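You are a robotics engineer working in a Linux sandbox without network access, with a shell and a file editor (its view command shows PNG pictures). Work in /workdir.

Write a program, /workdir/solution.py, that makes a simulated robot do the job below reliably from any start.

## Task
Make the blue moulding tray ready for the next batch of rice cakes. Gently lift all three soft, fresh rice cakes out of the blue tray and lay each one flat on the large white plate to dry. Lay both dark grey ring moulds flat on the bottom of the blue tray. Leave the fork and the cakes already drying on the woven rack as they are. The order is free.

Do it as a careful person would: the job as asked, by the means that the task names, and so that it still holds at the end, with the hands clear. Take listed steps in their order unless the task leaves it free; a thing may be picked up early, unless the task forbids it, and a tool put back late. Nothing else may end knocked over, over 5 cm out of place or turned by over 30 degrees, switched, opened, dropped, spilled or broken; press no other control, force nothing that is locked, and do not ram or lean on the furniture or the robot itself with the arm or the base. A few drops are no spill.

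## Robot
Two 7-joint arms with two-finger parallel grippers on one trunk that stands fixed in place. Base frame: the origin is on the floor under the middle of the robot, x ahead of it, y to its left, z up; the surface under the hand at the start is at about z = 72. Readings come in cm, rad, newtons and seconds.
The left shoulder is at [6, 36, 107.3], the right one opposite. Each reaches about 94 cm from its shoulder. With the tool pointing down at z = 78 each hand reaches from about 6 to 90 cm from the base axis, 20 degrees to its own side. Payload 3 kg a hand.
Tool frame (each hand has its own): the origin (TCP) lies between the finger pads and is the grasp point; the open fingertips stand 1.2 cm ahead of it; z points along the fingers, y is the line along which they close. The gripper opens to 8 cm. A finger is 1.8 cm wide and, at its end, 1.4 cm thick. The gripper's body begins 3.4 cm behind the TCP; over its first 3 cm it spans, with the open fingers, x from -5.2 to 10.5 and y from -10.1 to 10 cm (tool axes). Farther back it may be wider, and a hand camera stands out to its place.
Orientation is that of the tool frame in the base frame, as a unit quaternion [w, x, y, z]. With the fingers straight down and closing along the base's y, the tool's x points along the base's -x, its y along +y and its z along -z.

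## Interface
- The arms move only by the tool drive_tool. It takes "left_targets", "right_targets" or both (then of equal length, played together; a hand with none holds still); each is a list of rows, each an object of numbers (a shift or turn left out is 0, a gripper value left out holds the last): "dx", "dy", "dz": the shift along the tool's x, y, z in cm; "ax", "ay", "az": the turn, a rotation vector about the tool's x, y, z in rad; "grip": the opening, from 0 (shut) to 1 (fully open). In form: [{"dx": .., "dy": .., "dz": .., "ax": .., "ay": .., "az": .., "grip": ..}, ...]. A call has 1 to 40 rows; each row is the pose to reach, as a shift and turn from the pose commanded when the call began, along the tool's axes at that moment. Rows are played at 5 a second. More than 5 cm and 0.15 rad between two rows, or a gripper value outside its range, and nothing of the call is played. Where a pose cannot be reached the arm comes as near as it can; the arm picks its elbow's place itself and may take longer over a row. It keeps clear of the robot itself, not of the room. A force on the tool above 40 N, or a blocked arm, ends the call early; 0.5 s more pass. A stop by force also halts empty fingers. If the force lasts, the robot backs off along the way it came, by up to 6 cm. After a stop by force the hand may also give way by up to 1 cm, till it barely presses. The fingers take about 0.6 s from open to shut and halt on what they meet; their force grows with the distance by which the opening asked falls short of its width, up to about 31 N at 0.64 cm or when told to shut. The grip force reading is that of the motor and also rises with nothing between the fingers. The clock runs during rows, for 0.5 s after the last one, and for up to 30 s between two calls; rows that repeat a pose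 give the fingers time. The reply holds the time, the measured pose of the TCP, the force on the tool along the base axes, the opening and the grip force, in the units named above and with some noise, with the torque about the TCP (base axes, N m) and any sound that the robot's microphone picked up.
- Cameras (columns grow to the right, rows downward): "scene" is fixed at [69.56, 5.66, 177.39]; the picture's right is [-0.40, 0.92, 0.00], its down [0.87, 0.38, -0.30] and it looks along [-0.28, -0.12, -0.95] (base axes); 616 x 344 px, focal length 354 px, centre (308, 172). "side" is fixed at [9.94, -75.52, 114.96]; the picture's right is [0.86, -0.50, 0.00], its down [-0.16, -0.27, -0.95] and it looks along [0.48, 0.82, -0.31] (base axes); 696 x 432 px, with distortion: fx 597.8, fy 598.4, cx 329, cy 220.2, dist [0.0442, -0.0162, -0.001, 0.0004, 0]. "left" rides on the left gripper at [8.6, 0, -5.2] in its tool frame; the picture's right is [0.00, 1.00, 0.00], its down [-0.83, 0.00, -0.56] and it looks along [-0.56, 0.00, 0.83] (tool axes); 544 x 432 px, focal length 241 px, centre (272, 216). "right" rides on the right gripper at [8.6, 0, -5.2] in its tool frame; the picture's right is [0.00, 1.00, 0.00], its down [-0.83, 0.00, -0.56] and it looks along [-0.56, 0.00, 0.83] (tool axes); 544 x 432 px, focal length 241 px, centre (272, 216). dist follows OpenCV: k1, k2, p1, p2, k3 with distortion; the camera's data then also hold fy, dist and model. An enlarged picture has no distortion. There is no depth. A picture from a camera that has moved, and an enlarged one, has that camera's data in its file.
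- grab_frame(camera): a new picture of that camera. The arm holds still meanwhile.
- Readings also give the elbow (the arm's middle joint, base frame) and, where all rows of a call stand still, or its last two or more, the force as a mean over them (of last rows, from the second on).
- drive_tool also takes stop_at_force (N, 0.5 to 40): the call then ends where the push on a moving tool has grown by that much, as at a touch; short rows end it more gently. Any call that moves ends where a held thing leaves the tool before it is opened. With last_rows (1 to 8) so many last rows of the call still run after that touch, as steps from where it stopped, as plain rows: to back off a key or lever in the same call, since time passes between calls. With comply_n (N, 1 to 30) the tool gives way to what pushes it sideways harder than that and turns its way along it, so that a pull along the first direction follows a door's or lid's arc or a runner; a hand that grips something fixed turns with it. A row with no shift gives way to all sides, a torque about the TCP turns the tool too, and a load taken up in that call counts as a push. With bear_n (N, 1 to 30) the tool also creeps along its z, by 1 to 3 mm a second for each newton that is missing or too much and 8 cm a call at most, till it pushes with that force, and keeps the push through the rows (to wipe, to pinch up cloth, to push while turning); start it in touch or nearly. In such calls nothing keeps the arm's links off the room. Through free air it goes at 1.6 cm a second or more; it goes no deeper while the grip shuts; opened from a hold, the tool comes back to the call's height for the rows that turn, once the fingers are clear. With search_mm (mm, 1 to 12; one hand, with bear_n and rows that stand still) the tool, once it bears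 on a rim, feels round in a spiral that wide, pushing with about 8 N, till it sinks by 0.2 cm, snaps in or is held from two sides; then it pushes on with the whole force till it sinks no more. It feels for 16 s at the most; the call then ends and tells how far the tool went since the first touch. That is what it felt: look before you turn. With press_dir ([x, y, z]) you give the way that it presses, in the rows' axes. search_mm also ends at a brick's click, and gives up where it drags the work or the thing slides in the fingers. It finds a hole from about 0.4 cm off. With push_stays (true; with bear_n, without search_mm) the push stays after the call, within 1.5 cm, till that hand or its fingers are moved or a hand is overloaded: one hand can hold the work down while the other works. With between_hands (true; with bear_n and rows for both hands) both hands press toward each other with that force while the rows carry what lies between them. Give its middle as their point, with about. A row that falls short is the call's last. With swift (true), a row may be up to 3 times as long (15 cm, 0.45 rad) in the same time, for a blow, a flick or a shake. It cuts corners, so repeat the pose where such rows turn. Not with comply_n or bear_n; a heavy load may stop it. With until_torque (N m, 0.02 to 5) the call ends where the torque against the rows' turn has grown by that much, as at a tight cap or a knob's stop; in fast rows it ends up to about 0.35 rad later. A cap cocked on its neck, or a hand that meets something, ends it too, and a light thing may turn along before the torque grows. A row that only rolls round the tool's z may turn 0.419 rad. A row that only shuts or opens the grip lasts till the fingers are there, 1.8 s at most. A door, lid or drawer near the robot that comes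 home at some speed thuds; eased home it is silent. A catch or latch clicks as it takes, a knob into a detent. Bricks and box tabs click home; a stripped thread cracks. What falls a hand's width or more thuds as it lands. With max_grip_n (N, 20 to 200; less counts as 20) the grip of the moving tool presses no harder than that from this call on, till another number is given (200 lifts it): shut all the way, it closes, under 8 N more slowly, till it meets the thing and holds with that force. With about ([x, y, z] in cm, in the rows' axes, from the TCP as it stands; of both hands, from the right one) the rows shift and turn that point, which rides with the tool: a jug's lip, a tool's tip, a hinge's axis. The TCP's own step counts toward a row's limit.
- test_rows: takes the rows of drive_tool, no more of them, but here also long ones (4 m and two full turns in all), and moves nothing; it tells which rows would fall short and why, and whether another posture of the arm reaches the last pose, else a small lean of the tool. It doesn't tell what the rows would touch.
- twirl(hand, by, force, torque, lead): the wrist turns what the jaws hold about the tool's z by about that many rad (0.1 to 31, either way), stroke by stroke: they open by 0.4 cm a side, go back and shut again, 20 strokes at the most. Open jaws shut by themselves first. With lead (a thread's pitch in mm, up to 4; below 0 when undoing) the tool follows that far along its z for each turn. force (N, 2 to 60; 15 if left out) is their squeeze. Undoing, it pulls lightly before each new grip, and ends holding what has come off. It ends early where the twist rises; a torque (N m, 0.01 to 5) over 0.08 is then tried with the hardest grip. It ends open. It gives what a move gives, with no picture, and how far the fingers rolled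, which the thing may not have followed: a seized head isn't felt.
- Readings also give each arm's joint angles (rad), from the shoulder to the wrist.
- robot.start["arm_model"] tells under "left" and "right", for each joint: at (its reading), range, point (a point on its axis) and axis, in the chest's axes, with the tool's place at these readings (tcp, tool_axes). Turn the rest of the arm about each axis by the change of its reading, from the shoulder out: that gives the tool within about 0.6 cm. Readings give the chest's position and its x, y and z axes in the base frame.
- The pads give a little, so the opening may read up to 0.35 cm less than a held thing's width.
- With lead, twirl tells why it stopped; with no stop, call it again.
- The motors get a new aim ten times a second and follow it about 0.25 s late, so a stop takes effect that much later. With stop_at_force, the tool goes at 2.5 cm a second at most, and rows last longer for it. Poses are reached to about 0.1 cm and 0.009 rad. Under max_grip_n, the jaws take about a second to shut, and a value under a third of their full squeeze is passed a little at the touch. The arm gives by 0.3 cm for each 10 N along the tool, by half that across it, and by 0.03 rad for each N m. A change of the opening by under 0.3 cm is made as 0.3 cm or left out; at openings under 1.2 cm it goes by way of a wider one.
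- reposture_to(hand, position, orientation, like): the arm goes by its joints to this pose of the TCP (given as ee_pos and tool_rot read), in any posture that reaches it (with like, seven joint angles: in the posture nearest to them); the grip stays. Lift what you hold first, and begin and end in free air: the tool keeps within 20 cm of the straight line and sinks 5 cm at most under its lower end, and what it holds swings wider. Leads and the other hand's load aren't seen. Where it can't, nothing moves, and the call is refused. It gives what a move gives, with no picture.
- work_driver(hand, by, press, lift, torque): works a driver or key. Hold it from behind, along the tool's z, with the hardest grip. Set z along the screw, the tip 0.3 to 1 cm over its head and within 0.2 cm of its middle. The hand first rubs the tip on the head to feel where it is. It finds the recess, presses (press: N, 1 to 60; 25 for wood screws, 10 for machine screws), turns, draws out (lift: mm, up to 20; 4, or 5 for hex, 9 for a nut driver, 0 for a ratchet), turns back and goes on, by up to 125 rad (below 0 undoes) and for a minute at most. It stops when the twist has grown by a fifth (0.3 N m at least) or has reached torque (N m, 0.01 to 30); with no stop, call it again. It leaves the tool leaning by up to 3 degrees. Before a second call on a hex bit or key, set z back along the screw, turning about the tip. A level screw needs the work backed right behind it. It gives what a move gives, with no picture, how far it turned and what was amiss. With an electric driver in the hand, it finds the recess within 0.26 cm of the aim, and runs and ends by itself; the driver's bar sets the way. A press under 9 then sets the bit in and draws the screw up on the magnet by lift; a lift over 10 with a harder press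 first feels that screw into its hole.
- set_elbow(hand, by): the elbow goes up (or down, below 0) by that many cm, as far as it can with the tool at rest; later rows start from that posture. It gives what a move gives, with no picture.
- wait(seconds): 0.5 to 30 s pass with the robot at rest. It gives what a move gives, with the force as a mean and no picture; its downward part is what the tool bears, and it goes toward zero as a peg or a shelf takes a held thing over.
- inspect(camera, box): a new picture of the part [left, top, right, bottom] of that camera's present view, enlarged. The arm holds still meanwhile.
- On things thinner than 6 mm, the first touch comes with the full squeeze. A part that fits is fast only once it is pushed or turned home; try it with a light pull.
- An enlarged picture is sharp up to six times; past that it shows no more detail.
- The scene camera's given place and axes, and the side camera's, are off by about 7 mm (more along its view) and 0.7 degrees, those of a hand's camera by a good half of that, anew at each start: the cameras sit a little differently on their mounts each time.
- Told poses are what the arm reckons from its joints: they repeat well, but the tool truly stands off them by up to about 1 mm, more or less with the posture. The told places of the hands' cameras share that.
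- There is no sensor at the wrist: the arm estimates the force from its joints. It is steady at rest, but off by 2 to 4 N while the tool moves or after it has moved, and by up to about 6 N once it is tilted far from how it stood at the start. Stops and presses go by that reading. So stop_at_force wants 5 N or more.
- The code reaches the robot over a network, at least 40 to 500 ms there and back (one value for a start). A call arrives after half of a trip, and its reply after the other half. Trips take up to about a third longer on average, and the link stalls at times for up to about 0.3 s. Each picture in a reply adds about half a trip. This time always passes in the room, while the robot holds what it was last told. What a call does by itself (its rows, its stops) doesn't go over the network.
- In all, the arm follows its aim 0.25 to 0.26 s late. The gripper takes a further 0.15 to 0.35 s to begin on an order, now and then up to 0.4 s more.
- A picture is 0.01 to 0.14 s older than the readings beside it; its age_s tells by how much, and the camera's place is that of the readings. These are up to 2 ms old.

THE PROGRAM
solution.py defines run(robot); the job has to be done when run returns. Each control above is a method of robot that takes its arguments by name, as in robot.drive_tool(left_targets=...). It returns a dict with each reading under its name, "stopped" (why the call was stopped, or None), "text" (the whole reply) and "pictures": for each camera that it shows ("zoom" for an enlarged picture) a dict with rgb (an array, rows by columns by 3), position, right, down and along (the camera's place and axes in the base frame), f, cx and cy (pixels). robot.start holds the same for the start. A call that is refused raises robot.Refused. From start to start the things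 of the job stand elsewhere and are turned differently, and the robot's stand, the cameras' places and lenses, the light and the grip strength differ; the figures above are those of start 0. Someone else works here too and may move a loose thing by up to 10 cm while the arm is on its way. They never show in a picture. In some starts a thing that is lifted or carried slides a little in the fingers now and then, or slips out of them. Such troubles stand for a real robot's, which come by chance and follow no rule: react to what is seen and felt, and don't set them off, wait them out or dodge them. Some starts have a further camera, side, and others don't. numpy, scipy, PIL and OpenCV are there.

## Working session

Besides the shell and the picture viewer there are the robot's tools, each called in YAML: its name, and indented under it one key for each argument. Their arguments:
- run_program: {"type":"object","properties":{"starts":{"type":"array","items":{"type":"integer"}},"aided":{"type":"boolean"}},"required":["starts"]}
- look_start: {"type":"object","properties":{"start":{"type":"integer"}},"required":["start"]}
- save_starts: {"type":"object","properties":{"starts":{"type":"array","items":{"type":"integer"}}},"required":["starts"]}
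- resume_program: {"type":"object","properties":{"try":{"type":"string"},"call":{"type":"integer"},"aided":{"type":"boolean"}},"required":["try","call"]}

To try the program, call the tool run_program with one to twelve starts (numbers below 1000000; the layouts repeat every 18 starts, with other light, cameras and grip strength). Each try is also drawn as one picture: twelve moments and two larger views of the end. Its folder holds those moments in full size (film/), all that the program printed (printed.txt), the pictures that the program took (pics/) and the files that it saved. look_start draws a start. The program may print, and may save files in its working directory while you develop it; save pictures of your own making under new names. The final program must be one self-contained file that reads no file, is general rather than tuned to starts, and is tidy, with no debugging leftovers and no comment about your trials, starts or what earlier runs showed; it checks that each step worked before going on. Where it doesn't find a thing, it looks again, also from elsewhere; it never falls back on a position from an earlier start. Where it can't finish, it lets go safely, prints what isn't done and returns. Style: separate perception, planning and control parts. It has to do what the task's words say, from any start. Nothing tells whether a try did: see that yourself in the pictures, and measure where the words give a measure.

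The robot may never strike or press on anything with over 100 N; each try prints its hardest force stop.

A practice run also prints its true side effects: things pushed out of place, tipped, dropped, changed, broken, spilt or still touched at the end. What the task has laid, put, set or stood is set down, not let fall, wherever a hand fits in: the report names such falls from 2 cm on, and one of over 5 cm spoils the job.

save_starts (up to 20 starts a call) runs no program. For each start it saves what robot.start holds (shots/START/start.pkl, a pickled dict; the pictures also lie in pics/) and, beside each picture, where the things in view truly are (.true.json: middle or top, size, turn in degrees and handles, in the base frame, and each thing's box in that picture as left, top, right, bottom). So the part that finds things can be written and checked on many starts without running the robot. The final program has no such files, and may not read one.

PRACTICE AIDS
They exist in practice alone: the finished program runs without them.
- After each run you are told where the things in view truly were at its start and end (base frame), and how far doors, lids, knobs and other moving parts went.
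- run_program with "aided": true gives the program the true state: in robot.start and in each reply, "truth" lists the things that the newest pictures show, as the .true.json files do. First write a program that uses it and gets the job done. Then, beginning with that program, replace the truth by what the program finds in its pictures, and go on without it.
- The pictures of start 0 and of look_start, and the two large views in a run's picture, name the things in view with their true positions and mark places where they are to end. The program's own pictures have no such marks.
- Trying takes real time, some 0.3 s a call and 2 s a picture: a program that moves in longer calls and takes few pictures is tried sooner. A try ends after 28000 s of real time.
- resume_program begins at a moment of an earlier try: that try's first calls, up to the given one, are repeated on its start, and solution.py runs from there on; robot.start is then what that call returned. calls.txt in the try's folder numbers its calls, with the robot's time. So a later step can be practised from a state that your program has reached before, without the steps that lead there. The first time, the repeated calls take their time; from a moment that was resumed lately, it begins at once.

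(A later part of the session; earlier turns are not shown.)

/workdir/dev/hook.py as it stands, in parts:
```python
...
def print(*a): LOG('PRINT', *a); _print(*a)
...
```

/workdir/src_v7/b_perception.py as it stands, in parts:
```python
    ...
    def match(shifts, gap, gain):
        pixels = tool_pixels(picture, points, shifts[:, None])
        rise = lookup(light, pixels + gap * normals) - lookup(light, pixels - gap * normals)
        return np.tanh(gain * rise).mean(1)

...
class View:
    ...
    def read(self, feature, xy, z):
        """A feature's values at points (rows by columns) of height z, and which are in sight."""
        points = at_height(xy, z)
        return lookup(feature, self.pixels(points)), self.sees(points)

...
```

```bash
cd /workdir && cat > /tmp/q4.py <<'E'
import glob,re,ast,numpy as np
# logged lifts: widths of the two closing steps, after the rises, and outcome
out=[]
for f in sorted(glob.glob('/workdir/runs/0*/log.txt')):
    L=open(f).read().split('\n')
    T=[(i,l) for i,l in enumerate(L) if re.match(r'\d+ t ',l)]
    W=[float(re.search(r' w ([\d.]+) ',l).group(1)) for i,l in T]
    N=[int(l.split()[4]) for i,l in T]
    for k in range(3,len(T)-3):
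        if N[k]==1 and 3.3<W[k]<4.3 and N[k+1] in (5,6) and N[k-1]==1 and W[k-1]<4.8:
            seg='\n'.join(L[T[k][0]:T[k+2][0]+8])
            m=re.search(r'NCC ([\d.]+) \[ *(-?\d+) +(-?\d+)',seg)
            looks=[ast.literal_eval(x) for x in re.findall(r'LOOK \w+ (\[.*\])',seg)]
            p=ast.literal_eval(re.search(r'(\[[-\d., ]+\]) \[',T[k][1]).group(1))
            z=[min((c for n,c in t if n=='fresh'),key=lambda c:np.hypot(c[0]-p[0],c[1]-p[1]))[2] for t in looks if t]
            ts=[float(T[j][1].split()[2]) for j in (k-2,k-1,k)]
            print(f[14:26],T[k][1].split()[0],W[k-1:k+3],'dt',np.round(np.diff(ts),1),'tcp',p[2],'z',z,m.groups() if m else None,'FAIL' if 'did not come' in seg else '')
E
python3 /tmp/q4.py
```

```text
011_start42/ 13 [4.6, 4.06, 4.02, 4.02] dt [2.3 1.4] tcp 73.52 z [73.9, 74.6, 73.0] ('0.95', '-2', '0') 
011_start42/ 40 [4.33, 4.06, 4.06, 4.06] dt [1.4 1.3] tcp 73.52 z [74.0, 74.7, 73.0] ('0.93', '-1', '0') 
011_start42/ 67 [4.56, 3.98, 3.98, 3.98] dt [1.4 1.4] tcp 73.63 z [73.9, 74.5, 73.4] ('0.96', '-2', '0') 
011_start43/ 14 [4.51, 4.13, 4.13, 4.13] dt [1.8 1.8] tcp 73.55 z [73.9, 74.6, 73.0] ('0.97', '-1', '0') 
011_start43/ 42 [3.86, 3.86, 4.06, 4.06] dt [1.9 1.3] tcp 73.54 z [74.0, 74.7, 73.0] ('0.93', '-1', '0') 
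011_start43/ 69 [4.58, 4.1, 4.1, 4.1] dt [1.2 1.7] tcp 73.63 z [73.9, 74.4, 79.9] ('0.93', '-4', '0') 
011_start44/ 13 [4.6, 4.12, 4.12, 4.12] dt [5.6 1.8] tcp 73.74 z [74.1, 74.8, 73.2] ('0.93', '-2', '0') 
011_start44/ 39 [4.51, 3.92, 4.01, 4.01] dt [1.3 1.3] tcp 73.69 z [74.1, 74.7, 73.2] ('0.97', '-2', '0') 
011_start44/ 65 [4.6, 4.12, 4.12, 4.12] dt [5.7 1.6] tcp 73.76 z [73.9, 74.6, 79.6] ('0.93', '-2', '0') 
011_start45/ 14 [4.54, 3.95, 3.95, 3.92] dt [0.9 1.3] tcp 73.45 z [73.9, 74.6, 73.0] ('0.92', '-2', '0') 
011_start45/ 41 [4.31, 4.12, 4.12, 4.12] dt [1.4 5.7] tcp 73.44 z [74.0, 74.6, 73.0] ('0.96', '-1', '0') 
011_start45/ 69 [4.51, 4.03, 4.0, 4.0] dt [1.5 1.1] tcp 73.53 z [73.9, 74.5, 79.9] ('0.92', '-3', '0') 
011_start46/ 13 [4.6, 4.03, 4.03, 4.03] dt [2.3 1.4] tcp 73.65 z [73.9, 74.5, 73.0] ('0.92', '-2', '0') 
011_start46/ 40 [4.52, 3.91, 3.91, 3.91] dt [2.  1.4] tcp 73.61 z [74.0, 74.8, 73.0] ('0.95', '-1', '0') 
011_start46/ 71 [4.6, 3.91, 4.03, 4.03] dt [5.7 1.2] tcp 73.68 z [73.9, 74.5, 79.6] ('0.9', '-2', '0') 
011_start47/ 13 [4.59, 4.02, 4.02, 4.02] dt [5.6 1.3] tcp 73.53 z [73.9, 74.5, 73.0] ('0.93', '-2', '0') 
011_start47/ 39 [4.53, 4.14, 4.14, 4.14] dt [1.9 5.6] tcp 73.56 z [73.9, 74.6, 73.0] ('0.96', '-1', '0') 
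011_start47/ 67 [4.62, 4.11, 4.11, 4.11] dt [1.3 1.2] tcp 73.61 z [73.8, 74.4, 79.7] ('0.91', '-4', '0') 
011_start59/ 14 [4.52, 4.01, 4.01, 4.01] dt [1.4 1.7] tcp 73.75 z [74.1, 74.7, 73.1] ('0.94', '-2', '0') 
011_start59/ 42 [4.61, 4.01, 4.01, 4.01] dt [5.7 1.3] tcp 73.62 z [74.1, 74.7, 73.0] ('0.97', '-1', '0') 
011_start59/ 69 [4.61, 4.01, 4.01, 4.01] dt [2.1 1.1] tcp 73.67 z [73.9, 74.5, 79.8] ('0.84', '-3', '0') 
012_start48/ 13 [4.64, 3.95, 3.91, 3.91] dt [2.1 1.2] tcp 73.53 z [74.0, 74.6, 73.0] ('0.95', '-2', '0') 
012_start48/ 39 [4.52, 4.14, 4.14, 4.14] dt [1.7 5.5] tcp 73.55 z [74.0, 74.6, 73.0] ('0.9', '-1', '0') 
012_start48/ 65 [4.67, 4.07, 4.07, 4.07] dt [2.1 1. ] tcp 73.63 z [73.8, 74.4, 79.7] ('0.9', '-3', '0') 
012_start49/ 13 [4.51, 4.12, 4.12, 4.12] dt [1.  1.6] tcp 73.85 z [73.3, 73.3] ('0.92', '-16', '1') 
012_start49/ 34 [4.61, 4.09, 4.09, 4.09] dt [2.2 1.2] tcp 73.78 z [74.1, 74.7, 73.3] ('0.94', '-2', '0') 
012_start49/ 60 [4.58, 4.12, 4.12, 4.12] dt [5.6 1.8] tcp 73.97 z [74.2, 74.8, 73.3] ('0.93', '-3', '0') 
012_start49/ 86 [4.5, 4.1, 4.1, 4.1] dt [1.  1.6] tcp 73.83 z [74.1, 74.7, 73.4] ('0.94', '-3', '0') 
012_start50/ 13 [4.6, 4.0, 4.0, 4.0] dt [5.6 1.2] tcp 73.56 z [74.0, 74.6, 73.0] ('0.92', '-2', '0') 
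012_start50/ 40 [4.52, 4.04, 4.0, 4.0] dt [0.9 1. ] tcp 73.57 z [74.0, 74.7, 73.0] ('0.91', '-2', '0') 
012_start50/ 67 [4.52, 4.0, 4.0, 4.0] dt [1.2 1.3] tcp 73.66 z [73.9, 74.5, 73.4] ('0.93', '-3', '0') 
012_start51/ 13 [4.6, 4.03, 4.03, 4.03] dt [2.4 1.1] tcp 73.54 z [74.0, 74.6, 73.0] ('0.92', '-2', '0') 
012_start51/ 39 [4.6, 4.03, 4.03, 4.03] dt [2.3 1.3] tcp 73.54 z [74.0, 74.6, 73.0] ('0.95', '-1', '0') 
012_start51/ 66 [4.6, 4.0, 4.0, 4.0] dt [1.2 1.3] tcp 73.64 z [73.9, 74.5, 73.3] ('0.92', '-3', '0') 
012_start52/ 14 [4.53, 4.05, 4.02, 4.02] dt [1.9 1.6] tcp 73.54 z [74.0, 74.5, 73.0] ('0.94', '-2', '0') 
012_start52/ 44 [4.5, 4.02, 4.02, 4.02] dt [1.2 1.5] tcp 73.54 z [74.0, 74.7, 73.0] ('0.94', '-1', '0') 
012_start52/ 71 [4.62, 4.02, 4.02, 4.02] dt [2.6 1.5] tcp 73.63 z [73.8, 74.4, 79.7] ('0.91', '-3', '0') 
012_start53/ 13 [4.53, 4.14, 4.14, 4.14] dt [2.1 5.6] tcp 73.53 z [73.9, 74.6, 73.0] ('0.97', '-1', '0') 
012_start53/ 40 [4.53, 4.08, 4.08, 4.08] dt [1.7 1.7] tcp 73.54 z [74.0, 74.7, 73.0] ('0.95', '-1', '0') 
012_start53/ 67 [4.59, 4.11, 4.11, 4.11] dt [1.2 2.1] tcp 73.61 z [73.8, 74.5, 79.8] ('0.93', '-2', '0') 
016_start54/ 13 [4.61, 4.03, 4.03, 4.03] dt [2.  1.2] tcp 73.58 z [73.9, 74.5] ('0.93', '-2', '0') 
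016_start54/ 38 [4.32, 4.13, 4.13, 4.13] dt [1.5 5.6] tcp 73.55 z [74.0, 74.7] ('0.97', '-1', '0') 
016_start54/ 70 [4.61, 4.0, 4.0, 4.0] dt [5.6 1.2] tcp 73.56 z [74.5, 75.1, 73.0] ('0.87', '-2', '0') 
016_start54/ 96 [4.61, 4.0, 4.0, 4.0] dt [1.  1.7] tcp 73.65 z [73.9, 74.5, 74.5] ('0.86', '-2', '0') 
016_start54/ 124 [4.61, 3.9, 4.03, 4.03] dt [5.6 1.1] tcp 75.43 z [75.4, 76.1, 79.5] ('0.94', '-1', '0') 
016_start55/ 13 [4.63, 4.06, 4.08, 4.06] dt [2.1 1.9] tcp 73.59 z [74.0, 74.6] ('0.96', '-1', '0') 
016_start55/ 37 [4.56, 4.08, 4.08, 4.08] dt [1.2 1.1] tcp 73.59 z [73.9, 74.6] ('0.96', '-1', '0') 
016_start55/ 75 [4.56, 4.13, 4.13, 4.13] dt [1.3 1.7] tcp 73.58 z [74.0, 74.6, 73.0] ('0.95', '-1', '0') 
016_start55/ 115 [4.51, 4.13, 4.13, 4.13] dt [1.1 1.8] tcp 73.65 z [73.8, 74.4, 72.7] ('0.85', '-2', '0') 
016_start55/ 199 [4.61, 4.1, 4.1, 4.1] dt [1.3 1.7] tcp 73.51 z [73.5, 74.2, 73.4] ('0.92', '-1', '-1') 
016_start56/ 14 [4.52, 3.95, 3.95, 3.95] dt [1.3 1.2] tcp 73.72 z [74.1, 74.8, 73.1] ('0.96', '-2', '0') 
016_start56/ 41 [4.52, 3.95, 3.91, 3.91] dt [1.7 1.2] tcp 73.69 z [74.2, 74.8] ('0.93', '-1', '0') 
016_start56/ 84 [4.6, 3.91, 4.07, 4.07] dt [1.2 1.2] tcp 73.74 z [73.1, 73.0] ('0.88', '-12', '0') 
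016_start56/ 119 [4.6, 4.1, 4.07, 4.07] dt [1.3 1. ] tcp 73.74 z [73.4, 73.0] ('0.54', '-21', '-12') 
016_start56/ 154 [4.6, 4.1, 4.1, 4.1] dt [1.3 1. ] tcp 73.62 z [73.8, 74.4] ('0.91', '-2', '0') 
016_start57/ 13 [4.61, 4.03, 4.03, 4.03] dt [2.1 1.3] tcp 73.56 z [74.0, 74.6] ('0.94', '-2', '0') 
016_start57/ 42 [4.61, 4.1, 4.1, 4.1] dt [1.3 1.5] tcp 73.56 z [74.0, 74.6, 73.0] ('0.96', '-1', '0') 
016_start57/ 69 [4.64, 3.96, 3.96, 3.92] dt [1.3 1.1] tcp 73.54 z [74.1, 74.7] ('0.94', '-1', '0') 
016_start57/ 112 [4.61, 4.1, 4.1, 4.1] dt [1.2 1.1] tcp 73.25 z [73.0, 72.9] ('0.78', '-12', '2') 
016_start57/ 147 [4.61, 4.14, 4.14, 4.1] dt [2.3 5.7] tcp 73.62 z [73.8, 74.4, 72.7] ('0.85', '-3', '0') 
016_start57/ 187 [4.5, 4.1, 4.1, 4.1] dt [1.2 1.1] tcp 73.26 z [72.9, 72.8] ('0.81', '-23', '1') 
016_start57/ 227 [4.61, 4.1, 4.1, 4.1] dt [1.1 1. ] tcp 73.46 z [72.9, 72.8] ('0.94', '-14', '-5') 
016_start57/ 263 [4.61, 4.1, 4.1, 4.1] dt [1.1 1.3] tcp 73.27 z [72.7, 72.7] ('0.8', '-12', '1') 
016_start57/ 302 [4.61, 4.1, 4.1, 4.1] dt [1.1 1. ] tcp 73.48 z [72.7, 72.7] ('0.92', '-11', '0') 
016_start58/ 14 [4.51, 3.94, 3.93, 3.93] dt [1.3 1. ] tcp 73.53 z [74.0, 74.7] ('0.97', '-2', '0') 
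016_start58/ 57 [4.51, 3.93, 3.92, 3.92] dt [1.  1.2] tcp 73.55 z [74.0, 74.7] ('0.98', '-1', '0') 
016_start58/ 145 [4.6, 4.12, 4.12, 4.12] dt [2.1 5.6] tcp 73.23 z [73.5, 74.1, 79.8] ('0.86', '-5', '0') 
016_start58/ 196 [4.6, 4.11, 4.09, 4.09] dt [1. 1.] tcp 73.21 z [73.3, 73.8] ('0.54', '-10', '-2') 
016_start58/ 233 [4.6, 4.14, 4.14, 4.14] dt [2.4 1.7] tcp 73.6 z [73.9, 74.4, 72.7] ('0.93', '-4', '0') 
016_start60/ 14 [4.58, 4.13, 4.13, 4.13] dt [1.3 1. ] tcp 73.55 z [73.9, 74.6] ('0.94', '-1', '0') 
016_start60/ 43 [4.51, 4.13, 4.13, 4.13] dt [2.  5.6] tcp 73.54 z [73.9, 74.6] ('0.93', '-1', '0') 
016_start60/ 72 [4.61, 4.13, 4.13, 4.13] dt [5.6 1.6] tcp 73.62 z [73.8, 74.5, 74.9] ('0.9', '-2', '0') 
016_start60/ 98 [4.61, 4.1, 4.1, 4.1] dt [1.2 1.2] tcp 75.14 z [75.7, 76.4, 74.8] ('0.91', '-3', '0') 
016_start60/ 124 [4.37, 4.06, 4.06, 4.06] dt [1.2 1.7] tcp 75.64 z [74.8, 74.8] ('0.93', '-15', '1') 
016_start60/ 145 [4.58, 4.15, 4.06, 4.06] dt [5.6 1.9] tcp 75.29 z [75.8, 76.4, 73.4] ('0.94', '-3', '0') 
016_start60/ 171 [4.56, 4.06, 4.06, 4.06] dt [1.2 1. ] tcp 74.06 z [74.4, 75.1, 73.5] ('0.97', '-1', '0') 
019_start49/ 13 [4.5, 4.03, 4.03, 4.03] dt [1.2 1.6] tcp 73.83 z [74.3, 75.0, 73.3] ('0.98', '-1', '0') 
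019_start49/ 39 [4.5, 4.02, 4.03, 4.03] dt [1.3 1.5] tcp 73.74 z [74.1, 74.8] ('0.94', '-2', '0') 
019_start49/ 69 [4.58, 4.0, 4.0, 4.0] dt [0.9 1.2] tcp 73.88 z [74.2, 74.8] ('0.93', '-2', '0') 
019_start49/ 98 [4.51, 4.04, 4.04, 4.04] dt [1.4 1.8] tcp 73.63 z [74.1, 74.6, 73.4] ('0.95', '-2', '0') 
019_start49/ 124 [4.5, 4.0, 4.0, 4.0] dt [1.2 1.3] tcp 74.24 z [74.2, 74.8, 79.5] ('0.96', '0', '0') 
019_start58/ 13 [4.5, 3.92, 3.9, 3.9] dt [1.2 1.8] tcp 73.56 z [74.0, 74.7] ('0.97', '-2', '0') 
019_start58/ 57 [4.51, 3.92, 3.92, 3.92] dt [1.1 1.7] tcp 73.25 z [73.7, 74.3] ('0.91', '-2', '0') 
019_start58/ 87 [3.83, 4.04, 4.04, 4.04] dt [1.  1.4] tcp 73.55 z [74.0, 74.7, 73.0] ('0.94', '-1', '0') 
019_start58/ 115 [3.83, 3.83, 4.04, 4.04] dt [0.9 1.3] tcp 73.59 z [73.0, 73.0, 73.6] ('0.88', '-14', '1') 
019_start58/ 143 [4.51, 3.92, 3.92, 3.92] dt [1.4 1.7] tcp 73.55 z [73.8, 74.4, 74.3] ('0.92', '-2', '0') 
019_start58/ 169 [4.49, 3.92, 3.89, 3.89] dt [1.2 1.2] tcp 75.28 z [75.1, 75.8, 73.4] ('0.95', '-1', '0') 
019_start61/ 13 [4.52, 3.93, 3.93, 3.93] dt [1.5 1.4] tcp 73.56 z [74.0, 74.6] ('0.93', '-2', '0') 
019_start61/ 51 [4.49, 3.89, 3.89, 3.89] dt [1.3 1.4] tcp 73.52 z [74.1, 74.7] ('0.93', '-1', '0') 
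020_start61/ 13 [4.52, 3.93, 3.93, 3.93] dt [1.5 1.4] tcp 73.54 z [74.0, 74.6] ('0.92', '-2', '0') 
020_start61/ 51 [4.49, 3.93, 3.89, 3.89] dt [1.6 1.4] tcp 73.54 z [73.7, 74.3] ('0.97', '-1', '0') 
020_start61/ 81 [4.49, 4.03, 4.03, 4.03] dt [1.4 1.2] tcp 74.16 z [74.4, 75.0, 79.8] ('0.92', '-1', '0') 
020_start61/ 107 [4.52, 3.93, 3.93, 3.89] dt [1.4 1.3] tcp 73.53 z [74.0, 74.7, 73.0] ('0.93', '-1', '0') 
020_start61/ 134 [4.52, 3.93, 3.89, 3.89] dt [1.5 1.4] tcp 73.61 z [73.9, 74.5, 79.8] ('0.94', '-2', '0') 
020_start62/ 13 [4.5, 3.92, 3.92, 3.9] dt [1.5 1.6] tcp 73.75 z [74.1, 74.7] ('0.94', '-2', '0') 
020_start62/ 37 [4.53, 3.98, 3.95, 3.95] dt [1.6 1.5] tcp 73.68 z [73.9, 74.5] ('0.96', '-2', '0') 
020_start63/ 13 [4.5, 3.92, 3.91, 3.91] dt [1.5 1.2] tcp 73.56 z [74.0, 74.6] ('0.93', '-2', '0') 
020_start63/ 37 [4.48, 3.91, 3.89, 3.89] dt [1.3 1.2] tcp 74.13 z [74.4, 75.0, 79.9] ('0.97', '-1', '0') 
020_start63/ 63 [4.5, 3.91, 3.91, 3.91] dt [1.4 1.3] tcp 73.55 z [74.0, 74.7] ('0.98', '-1', '0') 
020_start64/ 13 [4.5, 4.03, 4.03, 4.03] dt [1.5 1.9] tcp 73.57 z [73.9, 74.6] ('0.95', '-1', '0') 
020_start64/ 37 [4.5, 4.03, 4.03, 4.03] dt [1.6 1.9] tcp 74.29 z [74.2, 74.7] ('0.88', '-9', '1') 
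020_start64/ 57 [4.4, 3.91, 3.91, 3.91] dt [1.4 1.1] tcp 74.3 z [74.2, 74.9, 79.6] ('0.94', '0', '0') 
020_start64/ 92 [4.4, 3.69, 4.0, 4.0] dt [1.4 1.4] tcp 74.27 z [73.4, 73.4] ('0.89', '-8', '-1') 
020_start64/ 112 [4.0, 3.63, 3.63, 3.63] dt [1.3 2. ] tcp 74.27 z [74.4, 75.1, 79.7] ('0.97', '0', '0') 
020_start64/ 138 [4.5, 4.03, 4.03, 4.03] dt [1.4 1.8] tcp 73.56 z [74.0, 74.7] ('0.97', '-1', '0') 
020_start64/ 162 [4.5, 4.03, 4.03, 4.03] dt [1.2 1.8] tcp 74.27 z [74.4, 75.0, 79.7] ('0.93', '-2', '0') 
020_start64/ 188 [4.5, 4.03, 4.03, 4.03] dt [1.3 1.9] tcp 73.63 z [73.9, 74.5, 79.7] ('0.9', '-2', '0') 
022_start65/ 13 [4.5, 4.01, 4.01, 4.01] dt [1.3 1. ] tcp 73.54 z [74.0, 74.7, 73.0] ('0.98', '-1', '0') 
022_start65/ 52 [4.51, 4.01, 4.01, 4.01] dt [1.2 1.3] tcp 73.54 z [74.0, 74.7, 73.0] ('0.97', '-1', '0') 
022_start65/ 80 [4.5, 4.01, 4.01, 4.01] dt [1.6 1.2] tcp 73.63 z [73.9, 74.5, 73.6] ('0.93', '-2', '0') 
022_start66/ 13 [4.5, 3.92, 3.91, 3.91] dt [1.2 1.1] tcp 73.57 z [74.0, 74.7, 73.0] ('0.95', '-2', '0') 
022_start66/ 39 [4.51, 3.92, 3.92, 3.92] dt [1.4 1.4] tcp 73.58 z [74.1, 74.7, 73.0] ('0.97', '-1', '0') 
022_start66/ 65 [4.5, 3.92, 3.91, 3.91] dt [1.4 1.4] tcp 73.63 z [73.9, 74.5, 79.8] ('0.9', '-2', '0') 
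022_start67/ 13 [4.51, 3.92, 3.92, 3.92] dt [1.1 1.3] tcp 73.86 z [74.3, 75.0, 73.3] ('0.96', '-1', '0') 
022_start67/ 39 [4.51, 3.92, 3.92, 3.92] dt [1.2 1.2] tcp 73.75 z [74.1, 74.8, 73.3] ('0.95', '-1', '0') 
022_start67/ 65 [4.51, 3.92, 3.92, 3.92] dt [1.7 1.3] tcp 73.94 z [74.2, 74.9, 79.7] ('0.92', '-2', '0') 
022_start68/ 13 [4.51, 3.83, 4.03, 4.03] dt [1.4 1.3] tcp 73.54 z [74.0, 74.6, 73.0] ('0.95', '-2', '0') 
022_start68/ 39 [4.51, 3.83, 4.03, 4.03] dt [1.4 2.2] tcp 73.55 z [74.0, 74.7, 73.0] ('0.93', '-1', '0') 
022_start68/ 66 [4.51, 3.83, 4.03, 4.03] dt [1.5 2.2] tcp 73.62 z [73.9, 74.5, 73.4] ('0.93', '-2', '0') 
022_start69/ 13 [4.51, 3.92, 3.9, 3.9] dt [1.1 1.2] tcp 73.54 z [74.0, 74.6, 73.0] ('0.91', '-2', '0') 
022_start69/ 43 [4.5, 3.92, 3.9, 3.9] dt [1.2 1.1] tcp 73.56 z [74.1, 74.8, 73.0] ('0.97', '-1', '0') 
022_start69/ 70 [4.5, 3.9, 3.9, 3.9] dt [1.3 1.2] tcp 73.62 z [73.9, 74.6, 73.3] ('0.92', '-2', '0') 
022_start70/ 13 [4.51, 3.91, 4.05, 4.05] dt [1.8 2.1] tcp 73.57 z [74.0, 74.6, 73.0] ('0.96', '-1', '0') 
022_start70/ 39 [4.51, 3.86, 4.05, 4.05] dt [2.3 2. ] tcp 73.57 z [74.1, 74.7, 73.0] ('0.96', '-1', '0') 
022_start70/ 66 [4.51, 3.75, 4.07, 4.07] dt [1.4 1.9] tcp 73.68 z [73.9, 74.5, 79.6] ('0.96', '-2', '0') 
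022_start71/ 13 [4.49, 3.92, 3.92, 3.92] dt [1.2 1.2] tcp 73.53 z [74.0, 74.6, 73.0] ('0.93', '-2', '0') 
022_start71/ 39 [4.49, 3.92, 3.92, 3.92] dt [1.2 1.2] tcp 73.55 z [74.1, 74.7, 73.0] ('0.96', '-1', '0') 
022_start71/ 66 [4.49, 3.92, 3.92, 3.92] dt [1.1 1.2] tcp 73.64 z [73.9, 74.5, 73.5] ('0.94', '-2', '0') 
022_start77/ 14 [4.51, 4.06, 4.06, 4.06] dt [1.  1.6] tcp 73.75 z [74.1, 74.7, 73.1] ('0.9', '-1', '0') 
022_start77/ 42 [4.46, 3.89, 3.89, 3.89] dt [1.2 1.8] tcp 73.65 z [74.1, 74.8, 73.0] ('0.97', '-1', '0') 
022_start77/ 69 [4.5, 3.84, 4.02, 4.02] dt [1.2 1.7] tcp 73.72 z [74.0, 74.6, 79.7] ('0.9', '-2', '0') 
026_start81/ 13 [4.5, 4.02, 4.03, 4.02] dt [1.2 1.5] tcp 73.4 z [74.0, 74.6, 73.0] ('0.92', '-1', '0') 
026_start81/ 39 [4.5, 4.03, 4.04, 4.04] dt [1.2 1.8] tcp 73.43 z [74.0, 74.7, 73.0] ('0.94', '-1', '0') 
026_start81/ 66 [4.5, 4.02, 4.02, 4.02] dt [1.2 2. ] tcp 73.5 z [73.9, 74.5, 80.0] ('0.91', '-2', '0') 
026_start91/ 13 [4.51, 3.92, 3.92, 3.92] dt [1.3 1.8] tcp 73.55 z [74.0, 74.6, 73.0] ('0.93', '-2', '0') 
026_start91/ 43 [4.51, 3.85, 4.03, 4.03] dt [1.3 1.8] tcp 73.58 z [74.0, 74.7, 73.0] ('0.98', '-1', '0') 
026_start91/ 71 [4.51, 3.92, 3.92, 3.92] dt [1.3 1.8] tcp 73.68 z [73.9, 74.5, 79.7] ('0.92', '-2', '0') 
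026_start94/ 13 [4.51, 4.0, 4.0, 4.0] dt [1.2 1.2] tcp 73.52 z [73.9, 74.6, 73.0] ('0.97', '-2', '0') 
026_start94/ 39 [4.51, 4.0, 4.0, 4.0] dt [1.2 1.1] tcp 73.54 z [74.0, 74.7, 73.0] ('0.93', '-1', '0') 
026_start94/ 65 [4.51, 4.0, 4.0, 4.0] dt [1.2 1. ] tcp 73.62 z [73.8, 74.5, 79.8] ('0.89', '-2', '0') 
030_start91/ 13 [4.51, 3.92, 3.92, 3.92] dt [1.7 1.8] tcp 73.56 z [] ('0.93', '-2', '0') 
031_start78/ 13 [4.49, 3.91, 3.91, 3.91] dt [1.3 1.2] tcp 73.63 z [] ('0.88', '-3', '0') 
031_start78/ 50 [4.35, 3.88, 3.84, 3.84] dt [1.2 1.5] tcp 73.62 z [] None FAIL
031_start79/ 13 [4.51, 3.92, 3.92, 3.92] dt [1.3 1.3] tcp 73.59 z [] ('0.85', '-2', '-1') 
031_start79/ 61 [4.49, 3.89, 3.87, 3.87] dt [1.2 1.3] tcp 73.51 z [] ('0.93', '-1', '1') 
031_start80/ 13 [4.52, 4.06, 4.06, 4.06] dt [1.4 1.6] tcp 73.74 z [] ('0.76', '-4', '0') 
031_start80/ 49 [4.36, 3.86, 3.86, 3.86] dt [1.3 1.9] tcp 73.72 z [] ('0.75', '-2', '0') 
031_start81/ 13 [4.5, 4.02, 4.02, 4.02] dt [1.2 1.5] tcp 73.51 z [] ('0.86', '-2', '0') 
031_start81/ 50 [4.4, 3.9, 3.9, 3.9] dt [1.4 1.2] tcp 73.53 z [] None FAIL
031_start82/ 13 [4.5, 3.93, 3.9, 3.9] dt [1.3 1.1] tcp 73.63 z [] ('0.89', '-2', '0') 
031_start82/ 50 [4.29, 3.9, 3.9, 3.9] dt [1.1 1.3] tcp 73.61 z [] None FAIL
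031_start83/ 13 [4.51, 3.92, 3.92, 3.92] dt [1.4 2. ] tcp 73.59 z [] ('0.89', '-3', '0') 
031_start83/ 47 [4.48, 3.92, 3.89, 3.89] dt [1.6 1.7] tcp 73.55 z [] ('0.89', '-2', '0') 
032_start100 13 [4.51, 3.92, 3.91, 3.91] dt [1.3 1.4] tcp 73.56 z [] ('0.91', '-3', '0') 
032_start100 40 [4.5, 3.92, 3.91, 3.91] dt [1.4 1.3] tcp 73.56 z [] ('0.97', '-1', '0') 
032_start100 68 [4.5, 3.91, 3.91, 3.91] dt [1.3 1.1] tcp 73.63 z [] ('0.93', '-3', '0') 
032_start101 13 [4.5, 3.91, 3.91, 3.91] dt [1.5 1.5] tcp 73.57 z [] ('0.98', '-1', '0') 
032_start101 40 [4.5, 3.93, 3.91, 3.91] dt [1.3 1.2] tcp 73.58 z [] ('0.97', '-1', '0') 
032_start101 67 [4.5, 3.91, 3.91, 3.91] dt [1.5 1.4] tcp 73.65 z [] ('0.88', '-2', '0') 
032_start102 13 [4.51, 3.92, 3.92, 3.92] dt [1.3 1.3] tcp 73.56 z [] ('0.95', '-1', '0') 
032_start102 40 [4.51, 3.92, 3.92, 3.92] dt [1.6 1.3] tcp 73.51 z [] ('0.94', '-1', '0') 
032_start102 67 [4.51, 3.92, 3.92, 3.92] dt [1.5 1.4] tcp 73.61 z [] ('0.85', '-2', '0') 
032_start103 13 [4.5, 4.05, 4.05, 4.05] dt [1.2 1.4] tcp 73.82 z [] ('0.96', '-1', '0') 
032_start103 40 [4.51, 4.07, 4.07, 4.07] dt [1.1 1.7] tcp 73.76 z [] ('0.93', '-2', '0') 
032_start103 69 [4.47, 3.88, 3.88, 3.88] dt [1.2 1.6] tcp 73.95 z [] ('0.93', '-2', '0') 
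032_start104 13 [4.51, 3.92, 3.92, 3.92] dt [1.3 2. ] tcp 73.53 z [] ('0.92', '-2', '0') 
032_start104 40 [4.51, 3.92, 3.92, 3.92] dt [1.3 1.9] tcp 73.56 z [] ('0.95', '-1', '0') 
032_start104 68 [4.51, 3.92, 3.92, 3.92] dt [1.4 1.8] tcp 73.64 z [] ('0.94', '-2', '0') 
032_start105 13 [4.51, 3.92, 3.92, 3.88] dt [1.2 1.1] tcp 73.54 z [] ('0.94', '-2', '0') 
032_start105 40 [4.51, 3.92, 3.92, 3.92] dt [1.  1.6] tcp 73.55 z [] ('0.96', '-1', '0') 
032_start105 67 [4.51, 3.92, 3.92, 3.92] dt [1.2 1.6] tcp 73.61 z [] ('0.88', '-2', '0') 
032_start98/ 13 [4.51, 4.06, 4.06, 4.06] dt [1.5 1.9] tcp 73.75 z [] ('0.93', '-2', '0') 
032_start98/ 40 [4.26, 4.09, 4.09, 4.06] dt [1.3 5.8] tcp 73.71 z [] ('0.36', '-8', '-9') 
032_start98/ 60 [4.45, 4.09, 4.09, 4.09] dt [1.4 1.9] tcp 73.77 z [] ('0.93', '-2', '0') 
032_start98/ 87 [4.34, 3.92, 3.92, 3.92] dt [2.2 5.7] tcp 73.71 z [] ('0.63', '2', '0') 
032_start99/ 13 [4.51, 4.03, 4.03, 4.03] dt [1.3 1.7] tcp 73.63 z [] ('0.93', '-2', '0') 
032_start99/ 40 [4.51, 4.03, 4.03, 4.03] dt [1.  1.7] tcp 73.61 z [] ('0.97', '-1', '0') 
032_start99/ 68 [4.51, 4.03, 4.03, 4.03] dt [1.2 1.7] tcp 73.68 z [] ('0.93', '-3', '0') 
033_start100 13 [4.5, 3.91, 3.91, 3.91] dt [1.2 1.3] tcp 73.55 z [] ('0.91', '-2', '0') 
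033_start100 40 [4.51, 3.92, 3.91, 3.91] dt [1.3 1.4] tcp 73.54 z [] ('0.97', '-1', '0') 
033_start100 71 [4.5, 4.01, 4.01, 4.01] dt [1.3 1.3] tcp 74.33 z [] ('0.98', '0', '0') 
033_start100 99 [4.5, 3.91, 3.91, 3.91] dt [1.3 1.3] tcp 73.65 z [] ('0.94', '-2', '0') 
033_start101 13 [4.5, 3.91, 3.91, 3.91] dt [1.5 1.4] tcp 73.58 z [] ('0.98', '-1', '0') 
033_start101 45 [4.5, 3.91, 3.91, 3.91] dt [1.5 1.2] tcp 73.57 z [] ('0.94', '-1', '0') 
033_start101 79 [4.5, 4.01, 4.01, 4.01] dt [1.4 1.3] tcp 74.38 z [] ('0.94', '-1', '0') 
033_start101 107 [4.5, 3.91, 3.91, 3.91] dt [1.5 1.4] tcp 73.66 z [] ('0.92', '-3', '0') 
033_start102 13 [4.51, 3.92, 3.92, 3.92] dt [1.3 1.4] tcp 73.53 z [] ('0.95', '-1', '0') 
033_start102 44 [4.51, 4.03, 4.03, 3.99] dt [1.2 1.3] tcp 74.3 z [] ('0.9', '-2', '0') 
033_start102 71 [4.51, 3.92, 3.92, 3.92] dt [1.4 1.1] tcp 73.52 z [] ('0.97', '-1', '0') 
033_start102 98 [4.51, 3.92, 3.92, 3.92] dt [1.3 1.1] tcp 73.63 z [] ('0.85', '-2', '0') 
033_start98/ 13 [4.51, 4.06, 4.06, 4.06] dt [1.4 1.8] tcp 73.76 z [] ('0.93', '-2', '0') 
033_start98/ 44 [4.51, 4.03, 4.03, 4.03] dt [1.5 1.8] tcp 74.33 z [] ('0.56', '-12', '1') 
033_start98/ 64 [4.4, 3.92, 3.92, 3.92] dt [1.4 2. ] tcp 74.33 z [] ('0.94', '-2', '0') 
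033_start98/ 91 [4.51, 4.06, 4.06, 4.06] dt [2.  1.7] tcp 73.72 z [] ('0.95', '-1', '0') 
033_start98/ 118 [4.45, 4.09, 4.09, 4.09] dt [1.7 1.9] tcp 73.73 z [] ('0.95', '-2', '0') 
033_start99/ 13 [4.51, 4.03, 4.03, 4.03] dt [1.3 1.7] tcp 73.6 z [] ('0.92', '-2', '0') 
033_start99/ 40 [4.51, 4.03, 4.03, 4.03] dt [1.2 1.7] tcp 73.59 z [] ('0.96', '-1', '0') 
033_start99/ 68 [4.51, 4.06, 4.06, 4.06] dt [1.8 1.5] tcp 73.67 z [] ('0.92', '-3', '0') 
033_start99/ 99 [4.51, 3.99, 3.99, 3.99] dt [1.1 1. ] tcp 74.35 z [] ('0.97', '0', '0') 
036_start118 13 [4.51, 4.03, 4.03, 4.03] dt [1.2 1.7] tcp 73.52 z [] ('0.96', '-1', '0') 
036_start118 40 [4.48, 3.89, 3.89, 3.89] dt [1.2 1.3] tcp 73.51 z [] ('0.96', '-1', '0') 
036_start118 68 [4.48, 3.81, 4.0, 4.0] dt [1.2 1. ] tcp 73.6 z [] ('0.94', '-3', '0') 
036_start123 13 [4.52, 3.92, 3.92, 3.92] dt [1.3 1.1] tcp 73.55 z [] ('0.92', '-2', '0') 
036_start123 48 [4.5, 3.92, 3.91, 3.91] dt [1.3 1.1] tcp 73.59 z [] ('0.95', '-1', '0') 
036_start123 75 [4.5, 3.91, 3.91, 3.91] dt [1.3 1.1] tcp 73.65 z [] ('0.91', '-3', '0') 
042_start137 14 [4.51, 4.03, 4.0, 4.0] dt [1.2 1.2] tcp 73.56 z [] ('0.89', '-2', '0') 
045_start137 14 [4.51, 4.0, 4.0, 4.0] dt [1.2 1.2] tcp 73.57 z [] ('0.89', '-2', '0') 
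048_start152 13 [4.51, 3.93, 3.91, 3.91] dt [1.1 1.7] tcp 73.75 z [74.1, 74.8, 73.1] ('0.93', '-2', '0') 
048_start152 40 [4.51, 4.14, 4.03, 4.03] dt [1.1 1.7] tcp 73.71 z [74.1, 74.8, 73.2] ('0.95', '-1', '0') 
048_start152 67 [4.51, 3.91, 3.91, 3.91] dt [1.  1.6] tcp 73.77 z [74.1, 74.7] ('0.93', '-2', '0') 
048_start157 13 [4.51, 4.03, 4.03, 4.03] dt [1.1 1.7] tcp 73.87 z [74.3, 74.9, 73.3] ('0.95', '-1', '0') 
048_start157 44 [4.51, 4.03, 4.03, 4.03] dt [1.3 1.9] tcp 73.77 z [74.1, 74.7, 73.3] ('0.93', '-2', '0') 
048_start157 71 [4.51, 4.03, 4.03, 4.03] dt [1.4 1.6] tcp 73.99 z [74.2, 74.8] ('0.92', '-2', '0') 
```

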